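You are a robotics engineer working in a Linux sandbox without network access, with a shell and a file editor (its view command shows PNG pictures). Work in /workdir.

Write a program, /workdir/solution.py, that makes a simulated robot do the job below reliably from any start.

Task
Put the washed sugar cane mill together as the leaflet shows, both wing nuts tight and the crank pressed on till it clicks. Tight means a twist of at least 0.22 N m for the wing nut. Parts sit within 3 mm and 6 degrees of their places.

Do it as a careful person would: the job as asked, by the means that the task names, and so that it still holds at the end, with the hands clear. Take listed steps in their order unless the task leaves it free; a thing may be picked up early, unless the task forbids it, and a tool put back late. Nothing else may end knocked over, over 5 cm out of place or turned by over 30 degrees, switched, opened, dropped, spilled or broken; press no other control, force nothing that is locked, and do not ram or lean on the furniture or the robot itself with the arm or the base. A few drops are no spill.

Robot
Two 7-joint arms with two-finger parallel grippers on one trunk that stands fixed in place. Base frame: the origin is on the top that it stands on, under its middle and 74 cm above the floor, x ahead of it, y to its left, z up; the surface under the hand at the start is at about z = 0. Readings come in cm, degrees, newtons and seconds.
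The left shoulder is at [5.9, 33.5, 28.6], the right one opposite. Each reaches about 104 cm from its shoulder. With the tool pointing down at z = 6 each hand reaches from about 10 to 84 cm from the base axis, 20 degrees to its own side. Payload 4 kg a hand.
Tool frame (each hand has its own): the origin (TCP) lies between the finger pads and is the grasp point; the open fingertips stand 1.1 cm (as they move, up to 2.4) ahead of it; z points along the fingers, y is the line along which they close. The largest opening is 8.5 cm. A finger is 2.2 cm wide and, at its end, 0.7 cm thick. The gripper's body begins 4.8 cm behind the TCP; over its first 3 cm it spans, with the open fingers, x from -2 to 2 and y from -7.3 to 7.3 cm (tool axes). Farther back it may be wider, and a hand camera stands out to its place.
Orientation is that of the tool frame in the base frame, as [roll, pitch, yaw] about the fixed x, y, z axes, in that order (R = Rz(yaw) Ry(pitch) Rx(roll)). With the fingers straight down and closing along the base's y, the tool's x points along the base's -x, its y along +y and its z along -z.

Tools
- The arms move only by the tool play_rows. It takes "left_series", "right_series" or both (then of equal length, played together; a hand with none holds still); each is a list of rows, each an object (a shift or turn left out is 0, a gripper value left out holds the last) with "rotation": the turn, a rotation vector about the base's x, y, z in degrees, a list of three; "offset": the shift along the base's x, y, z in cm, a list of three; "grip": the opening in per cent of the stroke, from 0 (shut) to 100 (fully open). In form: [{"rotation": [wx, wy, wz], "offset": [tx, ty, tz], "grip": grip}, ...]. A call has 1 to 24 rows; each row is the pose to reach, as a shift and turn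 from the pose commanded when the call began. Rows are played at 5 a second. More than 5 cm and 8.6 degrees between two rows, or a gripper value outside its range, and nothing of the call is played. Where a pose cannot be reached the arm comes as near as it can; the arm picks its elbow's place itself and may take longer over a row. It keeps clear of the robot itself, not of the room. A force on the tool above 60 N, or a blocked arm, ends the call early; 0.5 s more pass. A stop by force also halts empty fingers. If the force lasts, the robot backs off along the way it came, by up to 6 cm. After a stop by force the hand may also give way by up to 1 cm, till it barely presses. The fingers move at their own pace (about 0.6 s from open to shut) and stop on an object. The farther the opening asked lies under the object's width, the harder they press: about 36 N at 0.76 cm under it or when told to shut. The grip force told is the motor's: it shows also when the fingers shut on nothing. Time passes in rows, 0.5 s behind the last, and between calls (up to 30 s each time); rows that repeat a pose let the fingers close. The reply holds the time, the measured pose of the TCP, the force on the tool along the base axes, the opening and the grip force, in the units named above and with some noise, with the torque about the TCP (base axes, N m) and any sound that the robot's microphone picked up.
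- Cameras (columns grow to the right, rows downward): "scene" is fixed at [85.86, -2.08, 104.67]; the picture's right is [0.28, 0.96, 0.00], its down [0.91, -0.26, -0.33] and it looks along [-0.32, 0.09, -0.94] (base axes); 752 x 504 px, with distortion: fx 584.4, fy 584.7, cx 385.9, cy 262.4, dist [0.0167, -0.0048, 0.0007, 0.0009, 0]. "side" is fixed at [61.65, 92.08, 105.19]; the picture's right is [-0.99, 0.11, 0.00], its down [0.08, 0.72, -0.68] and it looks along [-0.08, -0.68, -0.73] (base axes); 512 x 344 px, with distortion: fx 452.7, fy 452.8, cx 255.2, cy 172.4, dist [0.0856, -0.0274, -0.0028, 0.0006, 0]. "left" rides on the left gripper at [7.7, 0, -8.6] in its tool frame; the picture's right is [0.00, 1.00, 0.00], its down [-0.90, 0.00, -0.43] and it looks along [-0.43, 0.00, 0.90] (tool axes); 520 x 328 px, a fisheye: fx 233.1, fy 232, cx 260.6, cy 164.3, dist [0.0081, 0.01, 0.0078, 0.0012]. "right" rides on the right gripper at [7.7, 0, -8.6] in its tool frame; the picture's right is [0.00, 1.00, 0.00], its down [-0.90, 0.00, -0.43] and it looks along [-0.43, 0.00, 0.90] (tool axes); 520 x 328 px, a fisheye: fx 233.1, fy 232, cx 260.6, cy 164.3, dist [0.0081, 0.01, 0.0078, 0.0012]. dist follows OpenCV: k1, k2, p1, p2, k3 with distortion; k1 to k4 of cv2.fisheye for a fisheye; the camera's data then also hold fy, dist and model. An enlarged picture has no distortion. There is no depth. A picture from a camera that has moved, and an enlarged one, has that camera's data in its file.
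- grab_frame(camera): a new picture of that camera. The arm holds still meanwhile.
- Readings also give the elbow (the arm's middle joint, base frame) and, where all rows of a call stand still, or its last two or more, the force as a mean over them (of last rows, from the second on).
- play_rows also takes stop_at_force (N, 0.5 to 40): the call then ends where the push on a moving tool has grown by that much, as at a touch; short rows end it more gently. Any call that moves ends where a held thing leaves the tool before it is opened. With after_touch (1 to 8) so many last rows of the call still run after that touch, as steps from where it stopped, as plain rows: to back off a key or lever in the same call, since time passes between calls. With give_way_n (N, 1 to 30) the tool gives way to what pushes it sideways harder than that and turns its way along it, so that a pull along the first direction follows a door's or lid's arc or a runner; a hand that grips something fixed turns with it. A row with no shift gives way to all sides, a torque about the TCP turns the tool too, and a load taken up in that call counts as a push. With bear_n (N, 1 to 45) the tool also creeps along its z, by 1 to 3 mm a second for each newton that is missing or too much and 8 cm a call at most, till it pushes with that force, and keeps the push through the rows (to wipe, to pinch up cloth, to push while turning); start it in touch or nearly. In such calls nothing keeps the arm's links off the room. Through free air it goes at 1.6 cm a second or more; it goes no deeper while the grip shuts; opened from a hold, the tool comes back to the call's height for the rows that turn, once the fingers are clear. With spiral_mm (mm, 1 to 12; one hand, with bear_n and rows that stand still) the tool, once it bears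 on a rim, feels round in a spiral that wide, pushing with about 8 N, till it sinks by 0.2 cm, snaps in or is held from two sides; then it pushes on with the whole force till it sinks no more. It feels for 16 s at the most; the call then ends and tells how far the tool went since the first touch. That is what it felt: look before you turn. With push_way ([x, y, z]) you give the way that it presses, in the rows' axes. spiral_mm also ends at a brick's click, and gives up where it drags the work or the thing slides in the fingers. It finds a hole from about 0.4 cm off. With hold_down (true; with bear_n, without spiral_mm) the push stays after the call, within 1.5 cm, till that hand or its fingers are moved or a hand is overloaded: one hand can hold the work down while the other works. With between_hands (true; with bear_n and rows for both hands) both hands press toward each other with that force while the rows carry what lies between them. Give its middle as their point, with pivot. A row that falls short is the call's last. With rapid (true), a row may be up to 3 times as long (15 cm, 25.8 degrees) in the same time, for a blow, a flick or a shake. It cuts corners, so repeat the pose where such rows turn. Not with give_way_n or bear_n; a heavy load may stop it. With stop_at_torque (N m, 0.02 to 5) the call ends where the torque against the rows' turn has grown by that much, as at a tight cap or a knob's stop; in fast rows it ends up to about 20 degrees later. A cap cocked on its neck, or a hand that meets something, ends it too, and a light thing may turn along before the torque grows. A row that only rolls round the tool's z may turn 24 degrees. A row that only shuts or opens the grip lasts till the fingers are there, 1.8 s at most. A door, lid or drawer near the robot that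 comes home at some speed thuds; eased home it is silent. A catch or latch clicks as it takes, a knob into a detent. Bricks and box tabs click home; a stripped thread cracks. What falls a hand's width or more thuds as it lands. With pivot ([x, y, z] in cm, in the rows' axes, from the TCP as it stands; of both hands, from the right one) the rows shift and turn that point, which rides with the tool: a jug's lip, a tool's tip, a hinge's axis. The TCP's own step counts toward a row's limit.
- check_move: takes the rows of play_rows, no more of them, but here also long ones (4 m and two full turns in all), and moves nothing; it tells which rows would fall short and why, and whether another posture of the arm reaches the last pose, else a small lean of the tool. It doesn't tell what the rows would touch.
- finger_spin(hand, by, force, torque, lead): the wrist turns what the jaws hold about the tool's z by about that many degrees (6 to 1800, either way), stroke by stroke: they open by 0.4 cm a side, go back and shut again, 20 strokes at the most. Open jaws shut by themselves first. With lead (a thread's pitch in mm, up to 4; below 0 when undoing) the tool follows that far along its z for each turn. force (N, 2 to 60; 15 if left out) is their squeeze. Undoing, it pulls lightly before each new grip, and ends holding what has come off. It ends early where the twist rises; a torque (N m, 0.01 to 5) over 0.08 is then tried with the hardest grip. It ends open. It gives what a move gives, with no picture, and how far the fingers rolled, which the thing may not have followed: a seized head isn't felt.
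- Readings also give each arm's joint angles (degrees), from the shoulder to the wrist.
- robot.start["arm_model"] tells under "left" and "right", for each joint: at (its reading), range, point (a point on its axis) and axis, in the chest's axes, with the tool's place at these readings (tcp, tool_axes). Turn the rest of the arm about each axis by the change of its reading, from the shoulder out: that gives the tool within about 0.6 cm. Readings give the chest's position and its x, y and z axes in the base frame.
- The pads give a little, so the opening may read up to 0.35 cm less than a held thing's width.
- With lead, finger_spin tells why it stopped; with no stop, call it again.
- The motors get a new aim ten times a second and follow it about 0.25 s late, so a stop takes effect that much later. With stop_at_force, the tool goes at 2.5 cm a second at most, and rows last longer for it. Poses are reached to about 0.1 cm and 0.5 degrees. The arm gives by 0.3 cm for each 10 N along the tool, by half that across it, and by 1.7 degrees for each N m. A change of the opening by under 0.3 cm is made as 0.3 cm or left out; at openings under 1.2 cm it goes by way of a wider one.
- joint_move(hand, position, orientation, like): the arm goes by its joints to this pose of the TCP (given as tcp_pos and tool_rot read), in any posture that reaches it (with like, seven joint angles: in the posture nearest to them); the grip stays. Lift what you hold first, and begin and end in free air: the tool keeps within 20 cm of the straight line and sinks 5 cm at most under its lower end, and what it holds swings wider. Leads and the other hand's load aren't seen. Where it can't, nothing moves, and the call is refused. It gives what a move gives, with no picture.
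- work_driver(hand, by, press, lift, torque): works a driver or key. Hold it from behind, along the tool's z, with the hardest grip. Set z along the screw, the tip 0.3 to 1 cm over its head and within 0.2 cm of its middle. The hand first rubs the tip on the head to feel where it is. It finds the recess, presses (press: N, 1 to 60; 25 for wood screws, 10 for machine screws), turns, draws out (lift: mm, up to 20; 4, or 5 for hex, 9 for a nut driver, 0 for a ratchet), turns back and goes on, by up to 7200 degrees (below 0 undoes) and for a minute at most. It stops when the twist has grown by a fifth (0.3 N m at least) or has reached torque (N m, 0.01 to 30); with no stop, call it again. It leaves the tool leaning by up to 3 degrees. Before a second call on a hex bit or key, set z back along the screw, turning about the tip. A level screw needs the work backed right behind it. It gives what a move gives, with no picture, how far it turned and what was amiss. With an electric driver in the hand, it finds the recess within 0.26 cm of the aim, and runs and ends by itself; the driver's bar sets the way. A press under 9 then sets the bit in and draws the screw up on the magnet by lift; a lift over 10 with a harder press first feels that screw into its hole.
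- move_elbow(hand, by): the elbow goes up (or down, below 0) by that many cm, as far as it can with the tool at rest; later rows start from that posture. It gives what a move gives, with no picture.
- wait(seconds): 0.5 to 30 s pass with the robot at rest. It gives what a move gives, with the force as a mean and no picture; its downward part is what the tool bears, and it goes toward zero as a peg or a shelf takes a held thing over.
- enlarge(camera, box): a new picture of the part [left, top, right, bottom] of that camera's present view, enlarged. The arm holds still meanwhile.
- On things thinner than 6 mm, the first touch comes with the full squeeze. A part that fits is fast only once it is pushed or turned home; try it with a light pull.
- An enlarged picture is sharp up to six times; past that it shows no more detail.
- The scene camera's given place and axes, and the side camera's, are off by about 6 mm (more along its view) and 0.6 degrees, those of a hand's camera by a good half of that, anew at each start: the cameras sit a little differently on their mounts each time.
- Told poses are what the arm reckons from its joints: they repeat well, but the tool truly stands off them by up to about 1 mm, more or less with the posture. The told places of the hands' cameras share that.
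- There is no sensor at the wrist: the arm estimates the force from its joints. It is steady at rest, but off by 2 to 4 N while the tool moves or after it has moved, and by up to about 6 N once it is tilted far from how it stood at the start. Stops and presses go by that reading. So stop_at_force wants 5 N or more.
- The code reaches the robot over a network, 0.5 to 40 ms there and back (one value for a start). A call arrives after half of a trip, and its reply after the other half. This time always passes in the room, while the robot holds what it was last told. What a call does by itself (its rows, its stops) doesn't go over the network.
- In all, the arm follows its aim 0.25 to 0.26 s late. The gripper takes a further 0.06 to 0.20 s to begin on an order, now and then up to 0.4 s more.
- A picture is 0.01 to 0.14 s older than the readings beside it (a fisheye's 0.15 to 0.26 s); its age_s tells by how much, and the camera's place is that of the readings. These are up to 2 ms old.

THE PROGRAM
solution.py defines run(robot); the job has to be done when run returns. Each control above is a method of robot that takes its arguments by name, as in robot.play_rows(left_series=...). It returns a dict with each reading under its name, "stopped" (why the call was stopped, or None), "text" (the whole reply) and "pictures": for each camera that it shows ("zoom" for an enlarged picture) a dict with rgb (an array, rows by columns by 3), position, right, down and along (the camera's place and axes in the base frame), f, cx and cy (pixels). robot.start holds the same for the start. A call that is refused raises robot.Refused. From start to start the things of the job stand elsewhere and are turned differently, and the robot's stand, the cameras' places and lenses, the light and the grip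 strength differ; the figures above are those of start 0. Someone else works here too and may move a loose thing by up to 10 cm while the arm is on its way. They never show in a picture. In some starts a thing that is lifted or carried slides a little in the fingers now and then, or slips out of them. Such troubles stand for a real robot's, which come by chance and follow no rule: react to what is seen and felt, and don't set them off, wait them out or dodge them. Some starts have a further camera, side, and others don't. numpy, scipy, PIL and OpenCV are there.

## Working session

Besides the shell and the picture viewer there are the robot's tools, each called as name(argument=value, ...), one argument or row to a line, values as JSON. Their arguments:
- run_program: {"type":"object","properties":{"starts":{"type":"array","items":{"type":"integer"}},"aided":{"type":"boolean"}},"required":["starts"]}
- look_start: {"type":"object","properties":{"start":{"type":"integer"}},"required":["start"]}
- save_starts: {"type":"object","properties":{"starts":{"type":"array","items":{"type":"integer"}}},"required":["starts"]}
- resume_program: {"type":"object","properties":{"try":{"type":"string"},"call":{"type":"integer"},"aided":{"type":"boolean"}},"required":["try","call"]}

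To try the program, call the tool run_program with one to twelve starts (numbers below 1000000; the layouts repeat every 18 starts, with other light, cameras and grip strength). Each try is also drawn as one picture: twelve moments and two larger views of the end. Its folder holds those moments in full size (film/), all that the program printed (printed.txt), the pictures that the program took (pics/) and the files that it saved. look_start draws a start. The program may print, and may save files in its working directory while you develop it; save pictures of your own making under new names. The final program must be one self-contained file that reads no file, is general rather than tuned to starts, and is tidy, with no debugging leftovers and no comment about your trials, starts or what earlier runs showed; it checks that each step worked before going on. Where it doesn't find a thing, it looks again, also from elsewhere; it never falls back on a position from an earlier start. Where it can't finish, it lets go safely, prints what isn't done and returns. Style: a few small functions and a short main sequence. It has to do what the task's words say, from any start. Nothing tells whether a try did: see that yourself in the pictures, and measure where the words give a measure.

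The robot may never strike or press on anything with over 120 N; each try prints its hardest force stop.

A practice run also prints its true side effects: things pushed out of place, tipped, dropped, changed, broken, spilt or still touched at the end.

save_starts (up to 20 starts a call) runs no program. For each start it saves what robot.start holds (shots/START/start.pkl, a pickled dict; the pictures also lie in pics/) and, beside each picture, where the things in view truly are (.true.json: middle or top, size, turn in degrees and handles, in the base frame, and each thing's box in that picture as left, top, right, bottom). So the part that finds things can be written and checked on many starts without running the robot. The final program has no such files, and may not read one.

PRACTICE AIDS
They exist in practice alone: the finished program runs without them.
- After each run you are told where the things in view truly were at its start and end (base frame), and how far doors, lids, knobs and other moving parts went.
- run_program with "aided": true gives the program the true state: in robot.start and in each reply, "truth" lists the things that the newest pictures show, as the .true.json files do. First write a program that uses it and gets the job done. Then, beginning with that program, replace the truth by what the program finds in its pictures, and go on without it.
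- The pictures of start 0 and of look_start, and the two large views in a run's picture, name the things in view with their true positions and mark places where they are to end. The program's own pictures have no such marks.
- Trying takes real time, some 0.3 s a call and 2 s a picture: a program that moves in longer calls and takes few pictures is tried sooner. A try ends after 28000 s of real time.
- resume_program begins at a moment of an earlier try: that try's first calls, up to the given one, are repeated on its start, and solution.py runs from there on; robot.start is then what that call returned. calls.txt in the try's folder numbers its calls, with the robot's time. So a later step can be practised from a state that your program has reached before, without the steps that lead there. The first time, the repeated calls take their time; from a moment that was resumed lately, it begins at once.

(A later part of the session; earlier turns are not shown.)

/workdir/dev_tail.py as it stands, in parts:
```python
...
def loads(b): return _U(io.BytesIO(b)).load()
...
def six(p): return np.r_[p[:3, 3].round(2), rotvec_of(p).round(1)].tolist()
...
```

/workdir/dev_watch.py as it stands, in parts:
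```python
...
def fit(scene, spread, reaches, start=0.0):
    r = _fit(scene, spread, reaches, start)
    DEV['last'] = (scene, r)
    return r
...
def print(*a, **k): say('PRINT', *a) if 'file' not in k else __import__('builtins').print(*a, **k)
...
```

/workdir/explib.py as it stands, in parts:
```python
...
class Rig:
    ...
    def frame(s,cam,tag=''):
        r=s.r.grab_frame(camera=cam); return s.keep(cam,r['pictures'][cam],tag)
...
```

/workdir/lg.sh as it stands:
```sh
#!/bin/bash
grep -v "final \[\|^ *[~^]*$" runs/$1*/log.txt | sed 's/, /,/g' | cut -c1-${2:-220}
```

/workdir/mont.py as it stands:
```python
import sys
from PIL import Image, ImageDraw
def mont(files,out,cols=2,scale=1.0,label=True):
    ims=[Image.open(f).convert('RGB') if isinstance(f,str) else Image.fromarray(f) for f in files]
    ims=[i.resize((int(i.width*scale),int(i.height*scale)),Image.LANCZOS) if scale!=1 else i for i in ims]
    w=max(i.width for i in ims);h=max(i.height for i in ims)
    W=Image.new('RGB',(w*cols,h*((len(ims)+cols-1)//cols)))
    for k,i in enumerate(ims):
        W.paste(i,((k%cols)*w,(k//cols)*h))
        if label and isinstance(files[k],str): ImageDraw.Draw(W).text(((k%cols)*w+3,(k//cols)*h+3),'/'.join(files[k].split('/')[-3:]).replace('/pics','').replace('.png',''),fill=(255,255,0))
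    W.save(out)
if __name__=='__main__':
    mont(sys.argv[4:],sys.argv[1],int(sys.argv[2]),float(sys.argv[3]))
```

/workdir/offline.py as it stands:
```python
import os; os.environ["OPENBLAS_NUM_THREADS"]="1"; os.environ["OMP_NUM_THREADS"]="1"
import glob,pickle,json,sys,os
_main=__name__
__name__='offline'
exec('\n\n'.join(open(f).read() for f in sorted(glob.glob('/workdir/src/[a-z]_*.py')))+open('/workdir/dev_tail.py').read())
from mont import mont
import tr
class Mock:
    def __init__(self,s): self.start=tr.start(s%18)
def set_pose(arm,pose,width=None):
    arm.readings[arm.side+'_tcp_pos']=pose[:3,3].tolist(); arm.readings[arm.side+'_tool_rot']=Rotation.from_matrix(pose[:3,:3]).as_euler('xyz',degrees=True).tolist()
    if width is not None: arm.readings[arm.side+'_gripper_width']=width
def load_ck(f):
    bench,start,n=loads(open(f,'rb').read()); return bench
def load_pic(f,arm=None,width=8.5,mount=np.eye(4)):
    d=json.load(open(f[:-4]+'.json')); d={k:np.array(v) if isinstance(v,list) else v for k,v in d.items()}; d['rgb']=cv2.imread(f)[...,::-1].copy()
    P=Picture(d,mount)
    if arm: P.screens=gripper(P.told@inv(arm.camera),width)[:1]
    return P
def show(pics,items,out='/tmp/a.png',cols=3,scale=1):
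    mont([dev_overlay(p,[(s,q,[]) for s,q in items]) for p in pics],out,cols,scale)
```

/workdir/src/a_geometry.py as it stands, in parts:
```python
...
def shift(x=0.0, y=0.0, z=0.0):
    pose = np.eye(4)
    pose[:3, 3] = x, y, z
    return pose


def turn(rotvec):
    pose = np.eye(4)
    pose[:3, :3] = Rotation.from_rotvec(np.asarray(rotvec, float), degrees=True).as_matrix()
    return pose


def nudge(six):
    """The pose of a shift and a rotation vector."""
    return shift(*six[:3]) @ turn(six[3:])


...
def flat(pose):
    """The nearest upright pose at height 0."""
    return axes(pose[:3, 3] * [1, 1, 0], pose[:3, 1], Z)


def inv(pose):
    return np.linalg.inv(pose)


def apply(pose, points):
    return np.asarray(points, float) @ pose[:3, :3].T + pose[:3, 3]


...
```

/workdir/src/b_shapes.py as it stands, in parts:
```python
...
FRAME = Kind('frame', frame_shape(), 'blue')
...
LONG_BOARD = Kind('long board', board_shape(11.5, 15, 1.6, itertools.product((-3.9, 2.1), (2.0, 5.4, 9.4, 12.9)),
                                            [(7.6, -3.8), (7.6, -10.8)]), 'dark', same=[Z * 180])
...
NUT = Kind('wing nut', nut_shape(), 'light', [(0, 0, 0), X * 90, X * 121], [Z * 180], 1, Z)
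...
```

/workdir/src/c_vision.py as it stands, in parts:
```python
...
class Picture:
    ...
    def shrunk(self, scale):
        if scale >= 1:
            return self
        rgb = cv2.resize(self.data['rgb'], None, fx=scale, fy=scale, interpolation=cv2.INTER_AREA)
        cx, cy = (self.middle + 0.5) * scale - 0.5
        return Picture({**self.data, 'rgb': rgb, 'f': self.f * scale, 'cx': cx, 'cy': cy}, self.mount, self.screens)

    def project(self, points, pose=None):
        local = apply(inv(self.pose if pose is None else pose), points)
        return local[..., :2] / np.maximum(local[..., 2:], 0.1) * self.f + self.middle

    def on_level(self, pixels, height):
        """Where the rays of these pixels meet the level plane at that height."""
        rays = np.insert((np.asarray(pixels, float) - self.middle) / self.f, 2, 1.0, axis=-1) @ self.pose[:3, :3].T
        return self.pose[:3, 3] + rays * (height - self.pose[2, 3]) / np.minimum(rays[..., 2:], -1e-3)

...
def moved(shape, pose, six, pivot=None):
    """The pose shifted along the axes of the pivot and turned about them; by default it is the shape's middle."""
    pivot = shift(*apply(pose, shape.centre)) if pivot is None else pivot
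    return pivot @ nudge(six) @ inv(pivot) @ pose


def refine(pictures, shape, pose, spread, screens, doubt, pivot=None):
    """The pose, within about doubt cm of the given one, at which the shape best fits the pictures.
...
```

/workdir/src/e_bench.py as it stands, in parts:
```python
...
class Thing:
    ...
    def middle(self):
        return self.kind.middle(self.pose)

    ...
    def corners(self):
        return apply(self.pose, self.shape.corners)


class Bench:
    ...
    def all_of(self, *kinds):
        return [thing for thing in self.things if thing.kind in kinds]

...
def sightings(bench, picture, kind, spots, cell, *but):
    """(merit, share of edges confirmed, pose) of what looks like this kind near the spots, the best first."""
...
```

View /tmp/a.png

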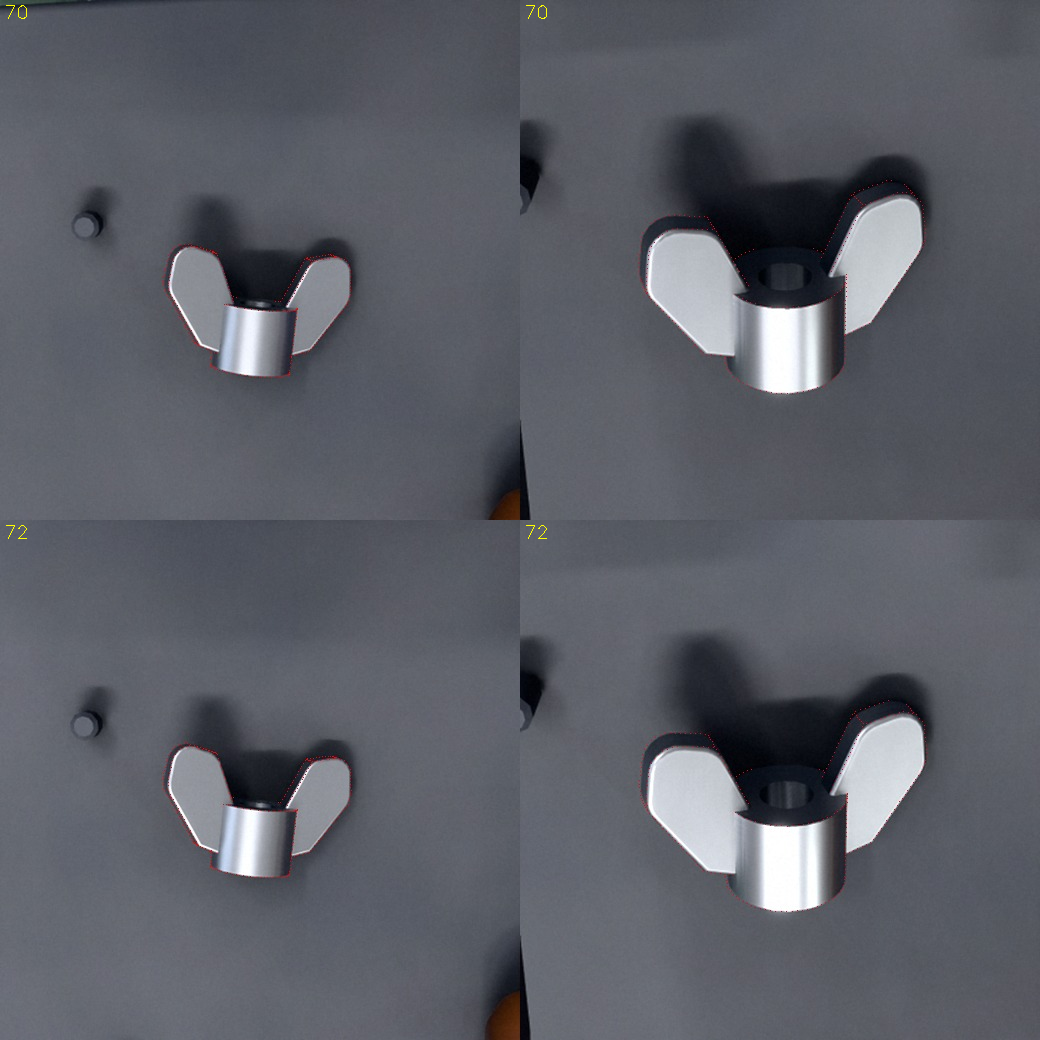

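```bash
cd /workdir && cat > /tmp/t3.py <<'E'
exec(open('/workdir/offline.py').read())
b=load_ck(glob.glob('runs/030_start43/ck_*_end.pkl')[0])
pics,shape,pose,*_=loads(open('runs/030_start43/f070.pkl','rb').read())
board=b.all_of(LONG_BOARD)[0]
p=pics[0]
print(p.size)
px=np.array([88,225])*p.size[0]/520
w=p.on_level(px,1.6); print('peg',w,apply(inv(board.pose),w), six(board.pose))
print('nut in board',apply(inv(board.pose),NUT.middle(pose)))
import re
for run in sorted(glob.glob('runs/030_start*')):
    for l in open(run+'/log.txt'):
        if 'final [' in l:
            print(run[-2:],re.findall(r"\('(\w+ board)', '([^']*)'",l)); 
E
python3 /tmp/t3.py; cat tr.py | head -40
```

```text
[520 520]
peg [62.48747034 33.21128049  1.6       ] [  7.8161764  -10.21799001   1.60288688] [52.66, 24.91, -0.0, -0.0, 0.0, 92.8]
nut in board [ 4.81348764 -8.48793971  1.49639982]
39 [('long board', 'err [0.05, 0.29, -0.0] yaw 149.6/149.0 tilt 0.0/0 (call 57)'), ('wide board', 'err [0.1, 0.07, -0.0] yaw 135.1/135.0 tilt 0.0/0 (call 57)')]
40 [('long board', 'err [-0.07, 0.0, -0.0] yaw 90.1/90.0 tilt 0.0/0 (call 58)'), ('wide board', 'err [0.04, 0.03, -0.0] yaw 90.2/90.0 tilt 0.0/0 (call 58)')]
42 [('long board', 'err [0.43, 0.34, -0.0] yaw 130.6/131.0 tilt 0.0/0 (call 58)'), ('wide board', 'err [-0.01, -0.04, 0.0] yaw 135.0/135.0 tilt 0.0/0 (call 58)')]
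43 [('long board', 'err [0.76, -0.29, -0.0] yaw 92.8/93.0 tilt 0.0/0 (call 59)'), ('wide board', 'err [-0.19, -0.07, -0.0] yaw 89.4/90.0 tilt 0.0/0 (call 59)')]
44 [('long board', 'err [-0.02, 0.14, -0.0] yaw 88.1/88.0 tilt 0.0/0 (call 60)'), ('wide board', 'err [0.24, 0.01, -0.0] yaw 95.8/96.0 tilt 0.0/0 (call 60)')]
45 [('long board', 'err [0.02, -0.07, -0.0] yaw 151.8/152.0 tilt 0.0/0 (call 57)'), ('wide board', 'err [-0.01, -0.12, -0.0] yaw 135.3/135.0 tilt 0.0/0 (call 57)')]
46 [('long board', 'err [0.62, 0.64, -0.0] yaw 137.9/137.0 tilt 0.0/0 (call 58)'), ('wide board', 'err [0.86, 0.73, -0.0] yaw 136.3/135.0 tilt 0.0/0 (call 58)')]
47 [('long board', 'err [0.06, -0.03, -0.0] yaw 128.8/129.0 tilt 0.0/0 (call 56)'), ('wide board', 'err [-0.01, -0.11, -0.0] yaw 134.7/135.0 tilt 0.0/0 (call 56)')]
import json,glob,pickle
def truth(s):
    T={}
    out=[]
    for f in sorted(glob.glob(f'/workdir/shots/{s}/pics/*.true.json')):
        for t in json.load(open(f))['things']:
            k=(t['name'],tuple(t['centre']))
            if k not in T:
                T[k]=t; out.append(t)
    return out
def start(s): return pickle.load(open(f'/workdir/shots/{s}/start.pkl','rb'))
```

```bash
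cd /workdir && ls runs/030_start46/pics | grep zoom.png | head -24 | tr '\n' ' '; cat runs/030_start46/pics/$(ls runs/030_start46/pics | grep zoom.json | sed -n 12p); python3 - <<'E'
import glob,sys
sys.path.insert(0,'/workdir')
from mont import mont
import cv2
im=cv2.imread(glob.glob('/workdir/runs/030_start46/d0058_*cal.jpg')[0])
cv2.imwrite('/tmp/a.png',cv2.resize(im,None,fx=0.8,fy=0.8,interpolation=cv2.INTER_AREA))
E
ls runs | tr '\n' ' '
```

```text
009_zoom.png 010_zoom.png 011_zoom.png 012_zoom.png 013_zoom.png 014_zoom.png 015_zoom.png 016_zoom.png 017_zoom.png 022_zoom.png 028_zoom.png 033_zoom.png 038_zoom.png 044_zoom.png 053_zoom.png 059_zoom.png 064_zoom.png 070_zoom.png 083_zoom.png 089_zoom.png 095_zoom.png 102_zoom.png 105_zoom.png 110_zoom.png {"position": [43.97, 14.36, 27.81], "right": [0.9668, 0.2557, 0.0012], "down": [0.1621, -0.6161, 0.7709], "along": [0.1979, -0.7451, -0.637], "f": 494.6, "cx": 278.0, "cy": 382.9, "age_s": 0.16}002_start15 003_start4 004_start4 005_start4 006_start4 007_start4 008_start18 008_start19 008_start20 008_start21 008_start22 008_start23 009_start24 009_start25 009_start26 009_start27 009_start28 009_start29 009_start30 009_start31 009_start32 009_start33 009_start34 009_start35 010_start21 010_start24 010_start4 011_start21 011_start24 011_start4 012_start21 012_start24 013_start21 013_start4 014_start4 015_start4 016_start4 017_start4 018_start4 019_start4 020_start4 021_start4 022_start4 023_start4 024_start4 025_start4 026_start4 027_start4 028_start4 029_start36 029_start37 029_start38 030_start39 030_start40 030_start41 030_start42 030_start43 030_start44 030_start45 030_start46 030_start47 
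```

View /tmp/a.png

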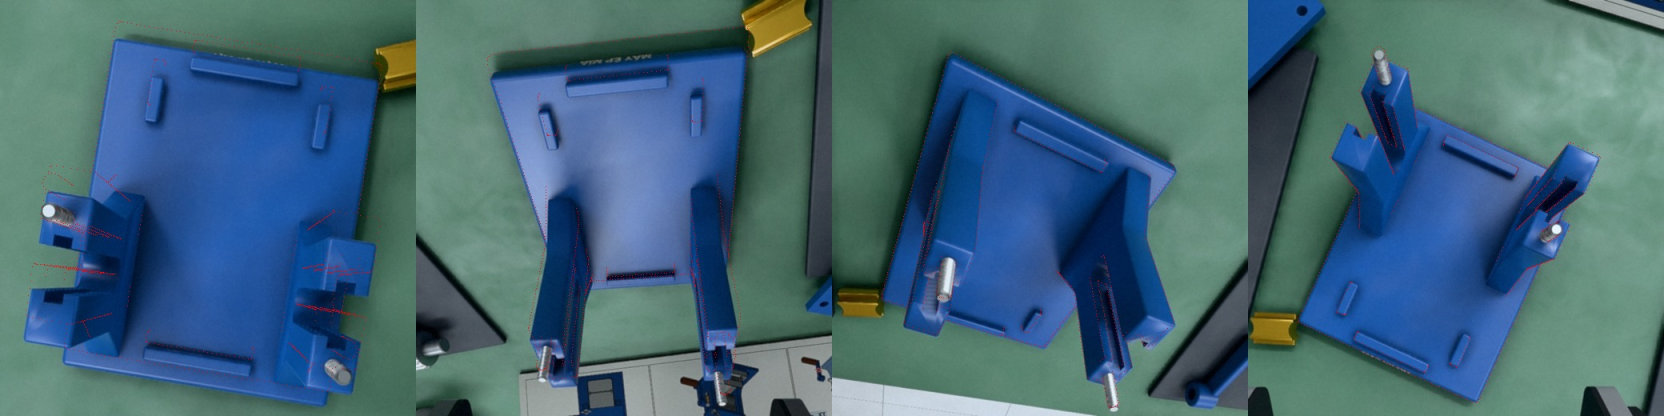

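```bash
cd /workdir && cat > t_cal.py <<'E'
exec(open('/workdir/offline.py').read())
import re,time
from scipy.optimize import least_squares
SP=np.array([1, 1, 0.01, 0.01, 0.01, 2, 0.4, 0.4, 0.6, 0.4, 0.4, 0.4])
def joint(pictures,rough,scales,numbers=0.0):
    for scale in scales:
        small = [picture.shrunk(scale) for picture in pictures]
        numbers, shares = fit(lambda n: [(p, p.told @ nudge(n[6:]), FRAME.shape, moved(FRAME.shape, rough, n[:6]), []) for p in small], SP, (5, 4, 3, 2), numbers)
    return numbers,shares
for run in sys.argv[1:]:
    run=glob.glob(f'runs/*_start{run}')[-1] if '_' not in run else 'runs/'+run
    s=int(run.split('start')[1]); b=load_ck(f'benches/{s%18}.pkl'); b.things=[b.frame]; true=flat(b.frame.pose)
    fs=sorted(glob.glob(run+'/pics/*_zoom.png'))
    for k in (10,14):
        if s==41 and k==14: continue
        pictures=[load_pic(f) for f in fs[k:k+4]]
        out=[]
        start=shift(*np.random.default_rng(s+k).normal(0,1.2,2),0)@true
        t0=time.time()
        rough = refine(pictures, FRAME.shape, start, [2, 2, 0.01, 0.01, 0.01, 4], [], 2.5)[0]
        out.append(min(joint(pictures,rough,(0.3,0.6,1))[1]))
        out.append(min(joint(pictures,start,(0.08,0.15,0.3,0.6,1))[1]))
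        t1=time.time()
        seen=[sightings(b,p,FRAME,[FRAME.middle(start)*[1,1,0]],5,b.frame)[0] for p in pictures]
        out.append(min(x[1] for x in seen))
        seen=[x[2] for x in seen]
        def misses(n):
            n=n*SP
            return np.concatenate([n/SP]+[(p.project(apply(moved(FRAME.shape,seen[0],n[:6]),FRAME.shape.corners[::8]),p.told@nudge(n[6:]))-p.project(apply(q,FRAME.shape.corners[::8]))).ravel()/3 for p,q in zip(pictures,seen)])
        n0=least_squares(misses,np.zeros(12)).x*SP
        n,sh=joint(pictures,seen[0],(0.3,0.6,1),n0); out.append(min(sh))
        print(run[5:],k,np.round(out,2),n[6:].round(2),round(t1-t0),round(time.time()-t1),flush=True)
E
(timeout 570 python3 t_cal.py 41 46 39 40 42 43 44 45 47 > /tmp/c1.txt 2>&1 &  timeout 570 python3 t_cal.py 36 37 38 009_start25 009_start26 009_start27 009_start28 009_start29 009_start30 009_start31 009_start32 009_start33 009_start34 009_start35 > /tmp/c2.txt 2>&1; wait); cat /tmp/c1.txt /tmp/c2.txt
```

```text
030_start41 10 [0.68 0.68 0.67 0.51] [-0.1   0.02 -0.49  0.42 -0.62  0.02] 3 8
030_start46 10 [0.69 0.7  0.38 0.55] [-0.01  0.31  0.8   0.22  0.46 -0.26] 2 8
030_start46 14 [0.32 0.7  0.57 0.3 ] [ 0.41 -0.26  0.06  0.38 -0.06  0.21] 2 8
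030_start39 10 [0.71 0.71 0.39 0.39] [ 0.12  0.02  0.68  0.02  0.16 -0.17] 2 7
030_start39 14 [0.28 0.73 0.32 0.49] [-0.03  0.32  0.46  0.33 -0.38 -0.19] 2 8
030_start40 10 [0.64 0.64 0.71 0.36] [-0.24 -0.05 -0.06 -0.17  0.09  0.1 ] 2 9
030_start40 14 [0.78 0.78 0.53 0.56] [-0.    0.29 -0.    0.19 -0.04 -0.05] 3 8
030_start42 10 [0.67 0.66 0.59 0.35] [-0.11 -0.11  0.24 -0.15 -0.29  0.05] 3 7
030_start42 14 [0.76 0.76 0.54 0.49] [ 0.35  0.06  0.26 -0.03  0.29 -0.79] 3 8
030_start43 10 [0.7  0.7  0.46 0.44] [-0.23  0.02  0.81 -0.19  0.4   0.43] 3 8
030_start43 14 [0.81 0.8  0.61 0.47] [-0.13 -0.2  -0.11  0.5   0.48 -0.31] 3 7
030_start44 10 [0.69 0.69 0.43 0.47] [ 0.15  0.13  0.04  0.66 -0.42  0.56] 3 7
030_start44 14 [0.68 0.68 0.65 0.5 ] [-0.02  0.35 -0.41  0.76  0.6  -0.56] 3 8
030_start45 10 [0.64 0.64 0.65 0.39] [-0.34  0.31 -0.17  0.2  -0.42  0.28] 3 7
030_start45 14 [0.68 0.68 0.5  0.51] [-0.37  0.3   0.06  0.96  0.14 -0.31] 2 7
030_start47 10 [0.53 0.53 0.71 0.28] [ 0.29 -0.23 -0.13 -0.07 -0.09 -0.88] 3 8
030_start47 14 [0.69 0.69 0.51 0.46] [ 0.07  0.48 -0.67  0.64  0.22 -0.28] 2 9
029_start36 10 [0.73 0.73 0.64 0.45] [-0.22  0.14 -0.12  0.42 -0.05  0.06] 3 8
029_start36 14 [0.76 0.76 0.48 0.51] [ 0.08 -0.07  0.17  0.41  0.17 -0.29] 3 8
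029_start37 10 [0.64 0.64 0.42 0.54] [-0.03  0.17  0.41  0.24 -0.38  0.04] 3 7
029_start37 14 [0.77 0.77 0.64 0.46] [-0.15 -0.2   0.12  0.12  0.14  0.25] 2 7
029_start38 10 [0.72 0.71 0.46 0.27] [-0.03 -0.02  0.53  0.04 -0.1  -0.81] 2 8
029_start38 14 [0.68 0.68 0.62 0.46] [ 0.26  0.16 -0.24  0.35  0.12  0.05] 2 7
009_start25 10 [0.47 0.47 0.78 0.46] [-0.03  0.08  0.31  0.17  0.34  0.16] 2 3
Traceback (most recent call last):
  File "/workdir/t_cal.py", line 20, in <module>
    rough = refine(pictures, FRAME.shape, start, [2, 2, 0.01, 0.01, 0.01, 4], [], 2.5)[0]
            ~~~~~~^^^^^^^^^^^^^^^^^^^^^^^^^^^^^^^^^^^^^^^^^^^^^^^^^^^^^^^^^^^^^^^^^^^^
  File "<string>", line 549, in refine
ValueError: min() iterable argument is empty
```

```bash
cd /workdir && python3 - <<'E'
s=open('t_cal.py').read()
i=s.index("        out=[]\n")
s=s[:i]+'''        out=[]
        for sig,sc in ((1.5,(0.08,0.15,0.3,0.6)),(2.5,(0.08,0.15,0.3,0.6)),(2.5,(0.05,0.1,0.2,0.4,0.6)),(4,(0.05,0.1,0.2,0.4,0.6))):
          row=[]
          for a in range(5):
            start=shift(*sig*np.array([np.cos(a*1.26+s),np.sin(a*1.26+s)]),0)@true@turn(Z*(a-2))
            row.append(min(joint(pictures,start,sc)[1]))
          out.append(row)
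        out=np.array(out); print(run[5:],k,out.max().round(2),(out>out.max()-0.04).sum(1),np.sort(out[out<=out.max()-0.04])[::-1][:2].round(2),flush=True)
'''
s=s.replace("SP=np.array([1, 1,","SP=np.array([2, 2,")
open('t_cal.py','w').write(s)
E
(timeout 570 python3 t_cal.py 41 46 39 40 42 43 > /tmp/c1.txt 2>&1 &  timeout 570 python3 t_cal.py 36 37 38 44 45 47 > /tmp/c2.txt 2>&1; wait); cat /tmp/c1.txt /tmp/c2.txt
```

```text
030_start41 10 0.8 [5 5 5 5] []
030_start46 10 0.82 [5 5 5 4] [0.3]
030_start46 14 0.78 [4 4 5 5] [0.37 0.37]
030_start39 10 0.78 [5 4 5 3] [0.31 0.28]
030_start39 14 0.81 [5 5 5 5] []
030_start40 10 0.73 [5 4 5 4] [0.31 0.3 ]
030_start40 14 0.83 [5 5 5 5] []
030_start42 10 0.8 [5 4 5 4] [0.28 0.27]
030_start42 14 0.8 [5 4 5 5] [0.32]
030_start43 10 0.75 [5 4 5 5] [0.1]
030_start43 14 0.84 [4 3 4 4] [0.27 0.27]
029_start36 10 0.81 [5 4 5 5] [0.14]
029_start36 14 0.8 [5 5 5 5] []
029_start37 10 0.77 [5 5 5 5] []
029_start37 14 0.84 [4 4 5 2] [0.33 0.32]
029_start38 10 0.82 [5 3 5 4] [0.33 0.24]
029_start38 14 0.79 [5 4 5 5] [0.44]
030_start44 10 0.8 [5 5 5 5] []
030_start44 14 0.77 [5 5 5 3] [0.28 0.28]
030_start45 10 0.8 [5 4 4 4] [0.29 0.25]
030_start45 14 0.79 [5 4 5 4] [0.25 0.25]
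030_start47 10 0.71 [5 5 5 5] []
030_start47 14 0.79 [5 5 5 5] []
```

```bash
cd /workdir && ./lg.sh 030_start40 230 | grep -B6 "has moved"; ./lg.sh 030_start42 230 | grep -B6 "has moved";  ./lg.sh 030_start45 230 | grep -B7 -A12 "not where"
```

```text
[496 760s]    held wing nut moved [3.3,0.1,0.0] [-0.02,-0.01,0.02] fig 85 toolerr [-0.05,0.02,0.09] err [-0.0,-0.05,-0.09] yaw 154.4/155.0 tilt 90.2/90 (call 496)
[497 761s] taken wing nut width 3.6 force 30.0 [-1.0,1.1,-2.5] in hand [-0.02,0.02,0.02,1.1,0.1,0.0]
[502 770s] let go at [15.94,12.58,0.84,64.6,-77.8,-79.8] z 0.85 force [-1.8,-0.3,1.9]
[509 775s] sightings wing nut [(2.36,0.59),(2.21,0.54),(2.08,0.51),(1.89,0.44),(1.88,0.48),(1.79,0.42)] err [-0.02,0.08,0.05] yaw -2.9/1.0 tilt 90.9/90 (call 509)
[509 776s] plan wing nut right grip 3 final True pick [50.0,44.0,99.0,1.0,36.0,-38.0] put [-18.0,64.0,113.0,80.0,91.0,3.0] [47.8,-13.04,14.4]
[517 784s]    grasp ['wing nut'] moved [-0.01,0.0,-0.03,-0.6,0.3,0.3] share 0.15 fig 87 err [-0.01,0.09,0.02] yaw -2.8/1.0 tilt 91.2/90 (call 517)
[517 784s] PRINT g: the wing nut has moved
[468 749s] tight True [5.22,1.76,13.86,-0.2,-0.6,-155.8] F [1.0,-0.6,0.2] T [0.15,-0.1,0.71] w 0.44 roll 71.0 elbow 7.1 723.6
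[468 749s] let go at [5.22,1.76,13.86,-0.2,-0.6,-155.8] z 13.86 force [1.0,-0.6,0.2]
[470 750s] CHECKPOINT tight
[479 757s] sightings wing nut [(2.42,0.79),(1.4,0.44),(1.38,0.43),(1.28,0.37),(0.97,0.26),(0.91,0.25)] err [-0.05,0.04,-0.02] yaw 130.7/131.0 tilt 0.4/0 (call 479)
[479 758s] plan wing nut right grip 0 final True pick [73.0,55.0,69.0,-0.0,57.0,-57.0] put [29.0,25.0,99.0,0.0,56.0,-8.0] [44.34,-11.9,14.4]
[487 766s]    grasp ['wing nut'] moved [0.06,-0.02,0.07,-0.3,-0.1,0.8] share 0.18 fig 84 err [0.01,0.02,0.05] yaw 131.6/131.0 tilt 0.7/0 (call 487)
[487 766s] PRINT g: the wing nut has moved
[478 758s] plan wing nut right grip 3 final True pick [71.0,67.0,43.0,0.0,70.0,-141.0] put [83.0,66.0,97.0,-68.0,97.0,-16.0] [40.21,-2.05,14.4]
[487 766s]    grasp ['wing nut'] moved [-0.01,0.1,-0.04,-0.8,-0.0,-0.8] share 0.43 fig 86 err [-0.12,0.07,-0.02] yaw 121.2/122.0 tilt 90.3/90 (call 487)
[490 769s]    shut to 3.51 [0.6,-1.1,1.0]
[492 771s]    held wing nut moved [-2.0,0.4,0.1] [-0.11,0.04,0.15] fig 87 toolerr [0.0,0.14,0.11] err [-0.07,0.12,-0.11] yaw 121.5/121.0 tilt 90.4/91 (call 492)
[493 772s] taken wing nut width 3.51 force 37.9 [-0.3,0.6,0.8] in hand [-0.12,0.49,0.22,17.0,0.5,0.0]
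[496 779s]     move_elbow right hand out of reach,approached as far as the arm can: row 1
[499 782s]    see_frame ['frame'] moved [0.01,-0.01,0.0,0.0,0.0,-0.0] share 0.29 fig 88 
[499 782s] PRINT g: the frame is not where it was
[507 792s] let go at [36.62,-14.45,1.48,91.4,0.5,-28.5] z 1.48 force [-0.4,0.2,2.5]
[518 802s] sightings wing nut [(2.17,0.77),(2.15,0.76),(0.96,0.32),(0.86,0.25),(0.75,0.3),(0.58,0.15)] err [0.02,0.03,0.0] yaw 122.3/122.0 tilt 90.8/90 (call 336)
[518 803s] plan wing nut right grip 3 final True pick [71.0,68.0,42.0,1.0,71.0,-142.0] put [83.0,66.0,97.0,-68.0,97.0,-16.0] [40.21,-2.05,14.4]
[527 812s]    grasp ['wing nut'] moved [-0.01,0.1,-0.02,-0.3,-0.4,-0.7] share 0.42 fig 90 err [-0.04,0.11,-0.02] yaw 121.5/122.0 tilt 90.5/90 (call 336)
[530 814s]    shut to 3.51 [-1.9,-1.5,1.3]
[532 816s]    held wing nut moved [-2.0,-0.3,-0.2] [-0.14,0.02,0.17] fig 91 toolerr [0.01,0.09,0.1] err [-0.06,0.07,-0.1] yaw 121.8/122.0 tilt 90.2/90 (call 532)
[533 816s] taken wing nut width 3.51 force 36.7 [-0.8,0.7,0.0] in hand [-0.14,0.47,0.23,16.7,-0.3,-0.1]
[538 825s]    see_frame ['frame'] moved [0.02,-0.02,0.0,0.0,0.0,0.0] share 0.32 fig 92 
[538 825s]    held wing nut moved [1.7,-0.0,0.0] [-0.0,-0.02,0.0] fig 93 toolerr [-0.06,0.04,0.1] err [0.01,-0.02,-0.04] yaw 38.9/39.0 tilt 0.2/0 (call 501)
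[541 828s]    see_frame ['frame'] moved [0.08,-0.07,-0.0,0.0,-0.0,0.0] share 0.65 fig 94 
[541 828s]    held wing nut moved [0.5,-0.0,-0.0] [0.0,0.01,0.0] fig 95 toolerr [-0.04,-0.0,0.07] err [0.06,-0.04,0.04] yaw 40.3/42.0 tilt 0.3/0 (call 541)
[543 830s] lowered [5.1,1.91,14.47,0.0,0.3,-98.6] F [1.1,-0.3,5.6] T [0.56,0.27,0.23] w 3.51 roll -16.0 elbow 6.7 850.3
```

```bash
cd /workdir && python3 - <<'E'
import glob,cv2,numpy as np
g=lambda r,f: cv2.imread(glob.glob(f'runs/{r}/d*_{f:03d}_*.jpg')[0])
cv2.imwrite('/tmp/a.png',np.vstack([np.hstack([g('030_start40',87),g('030_start45',88)]),np.hstack([g('030_start42',84),g('030_start45',94)])]))
E
```

```text
(no output)
```

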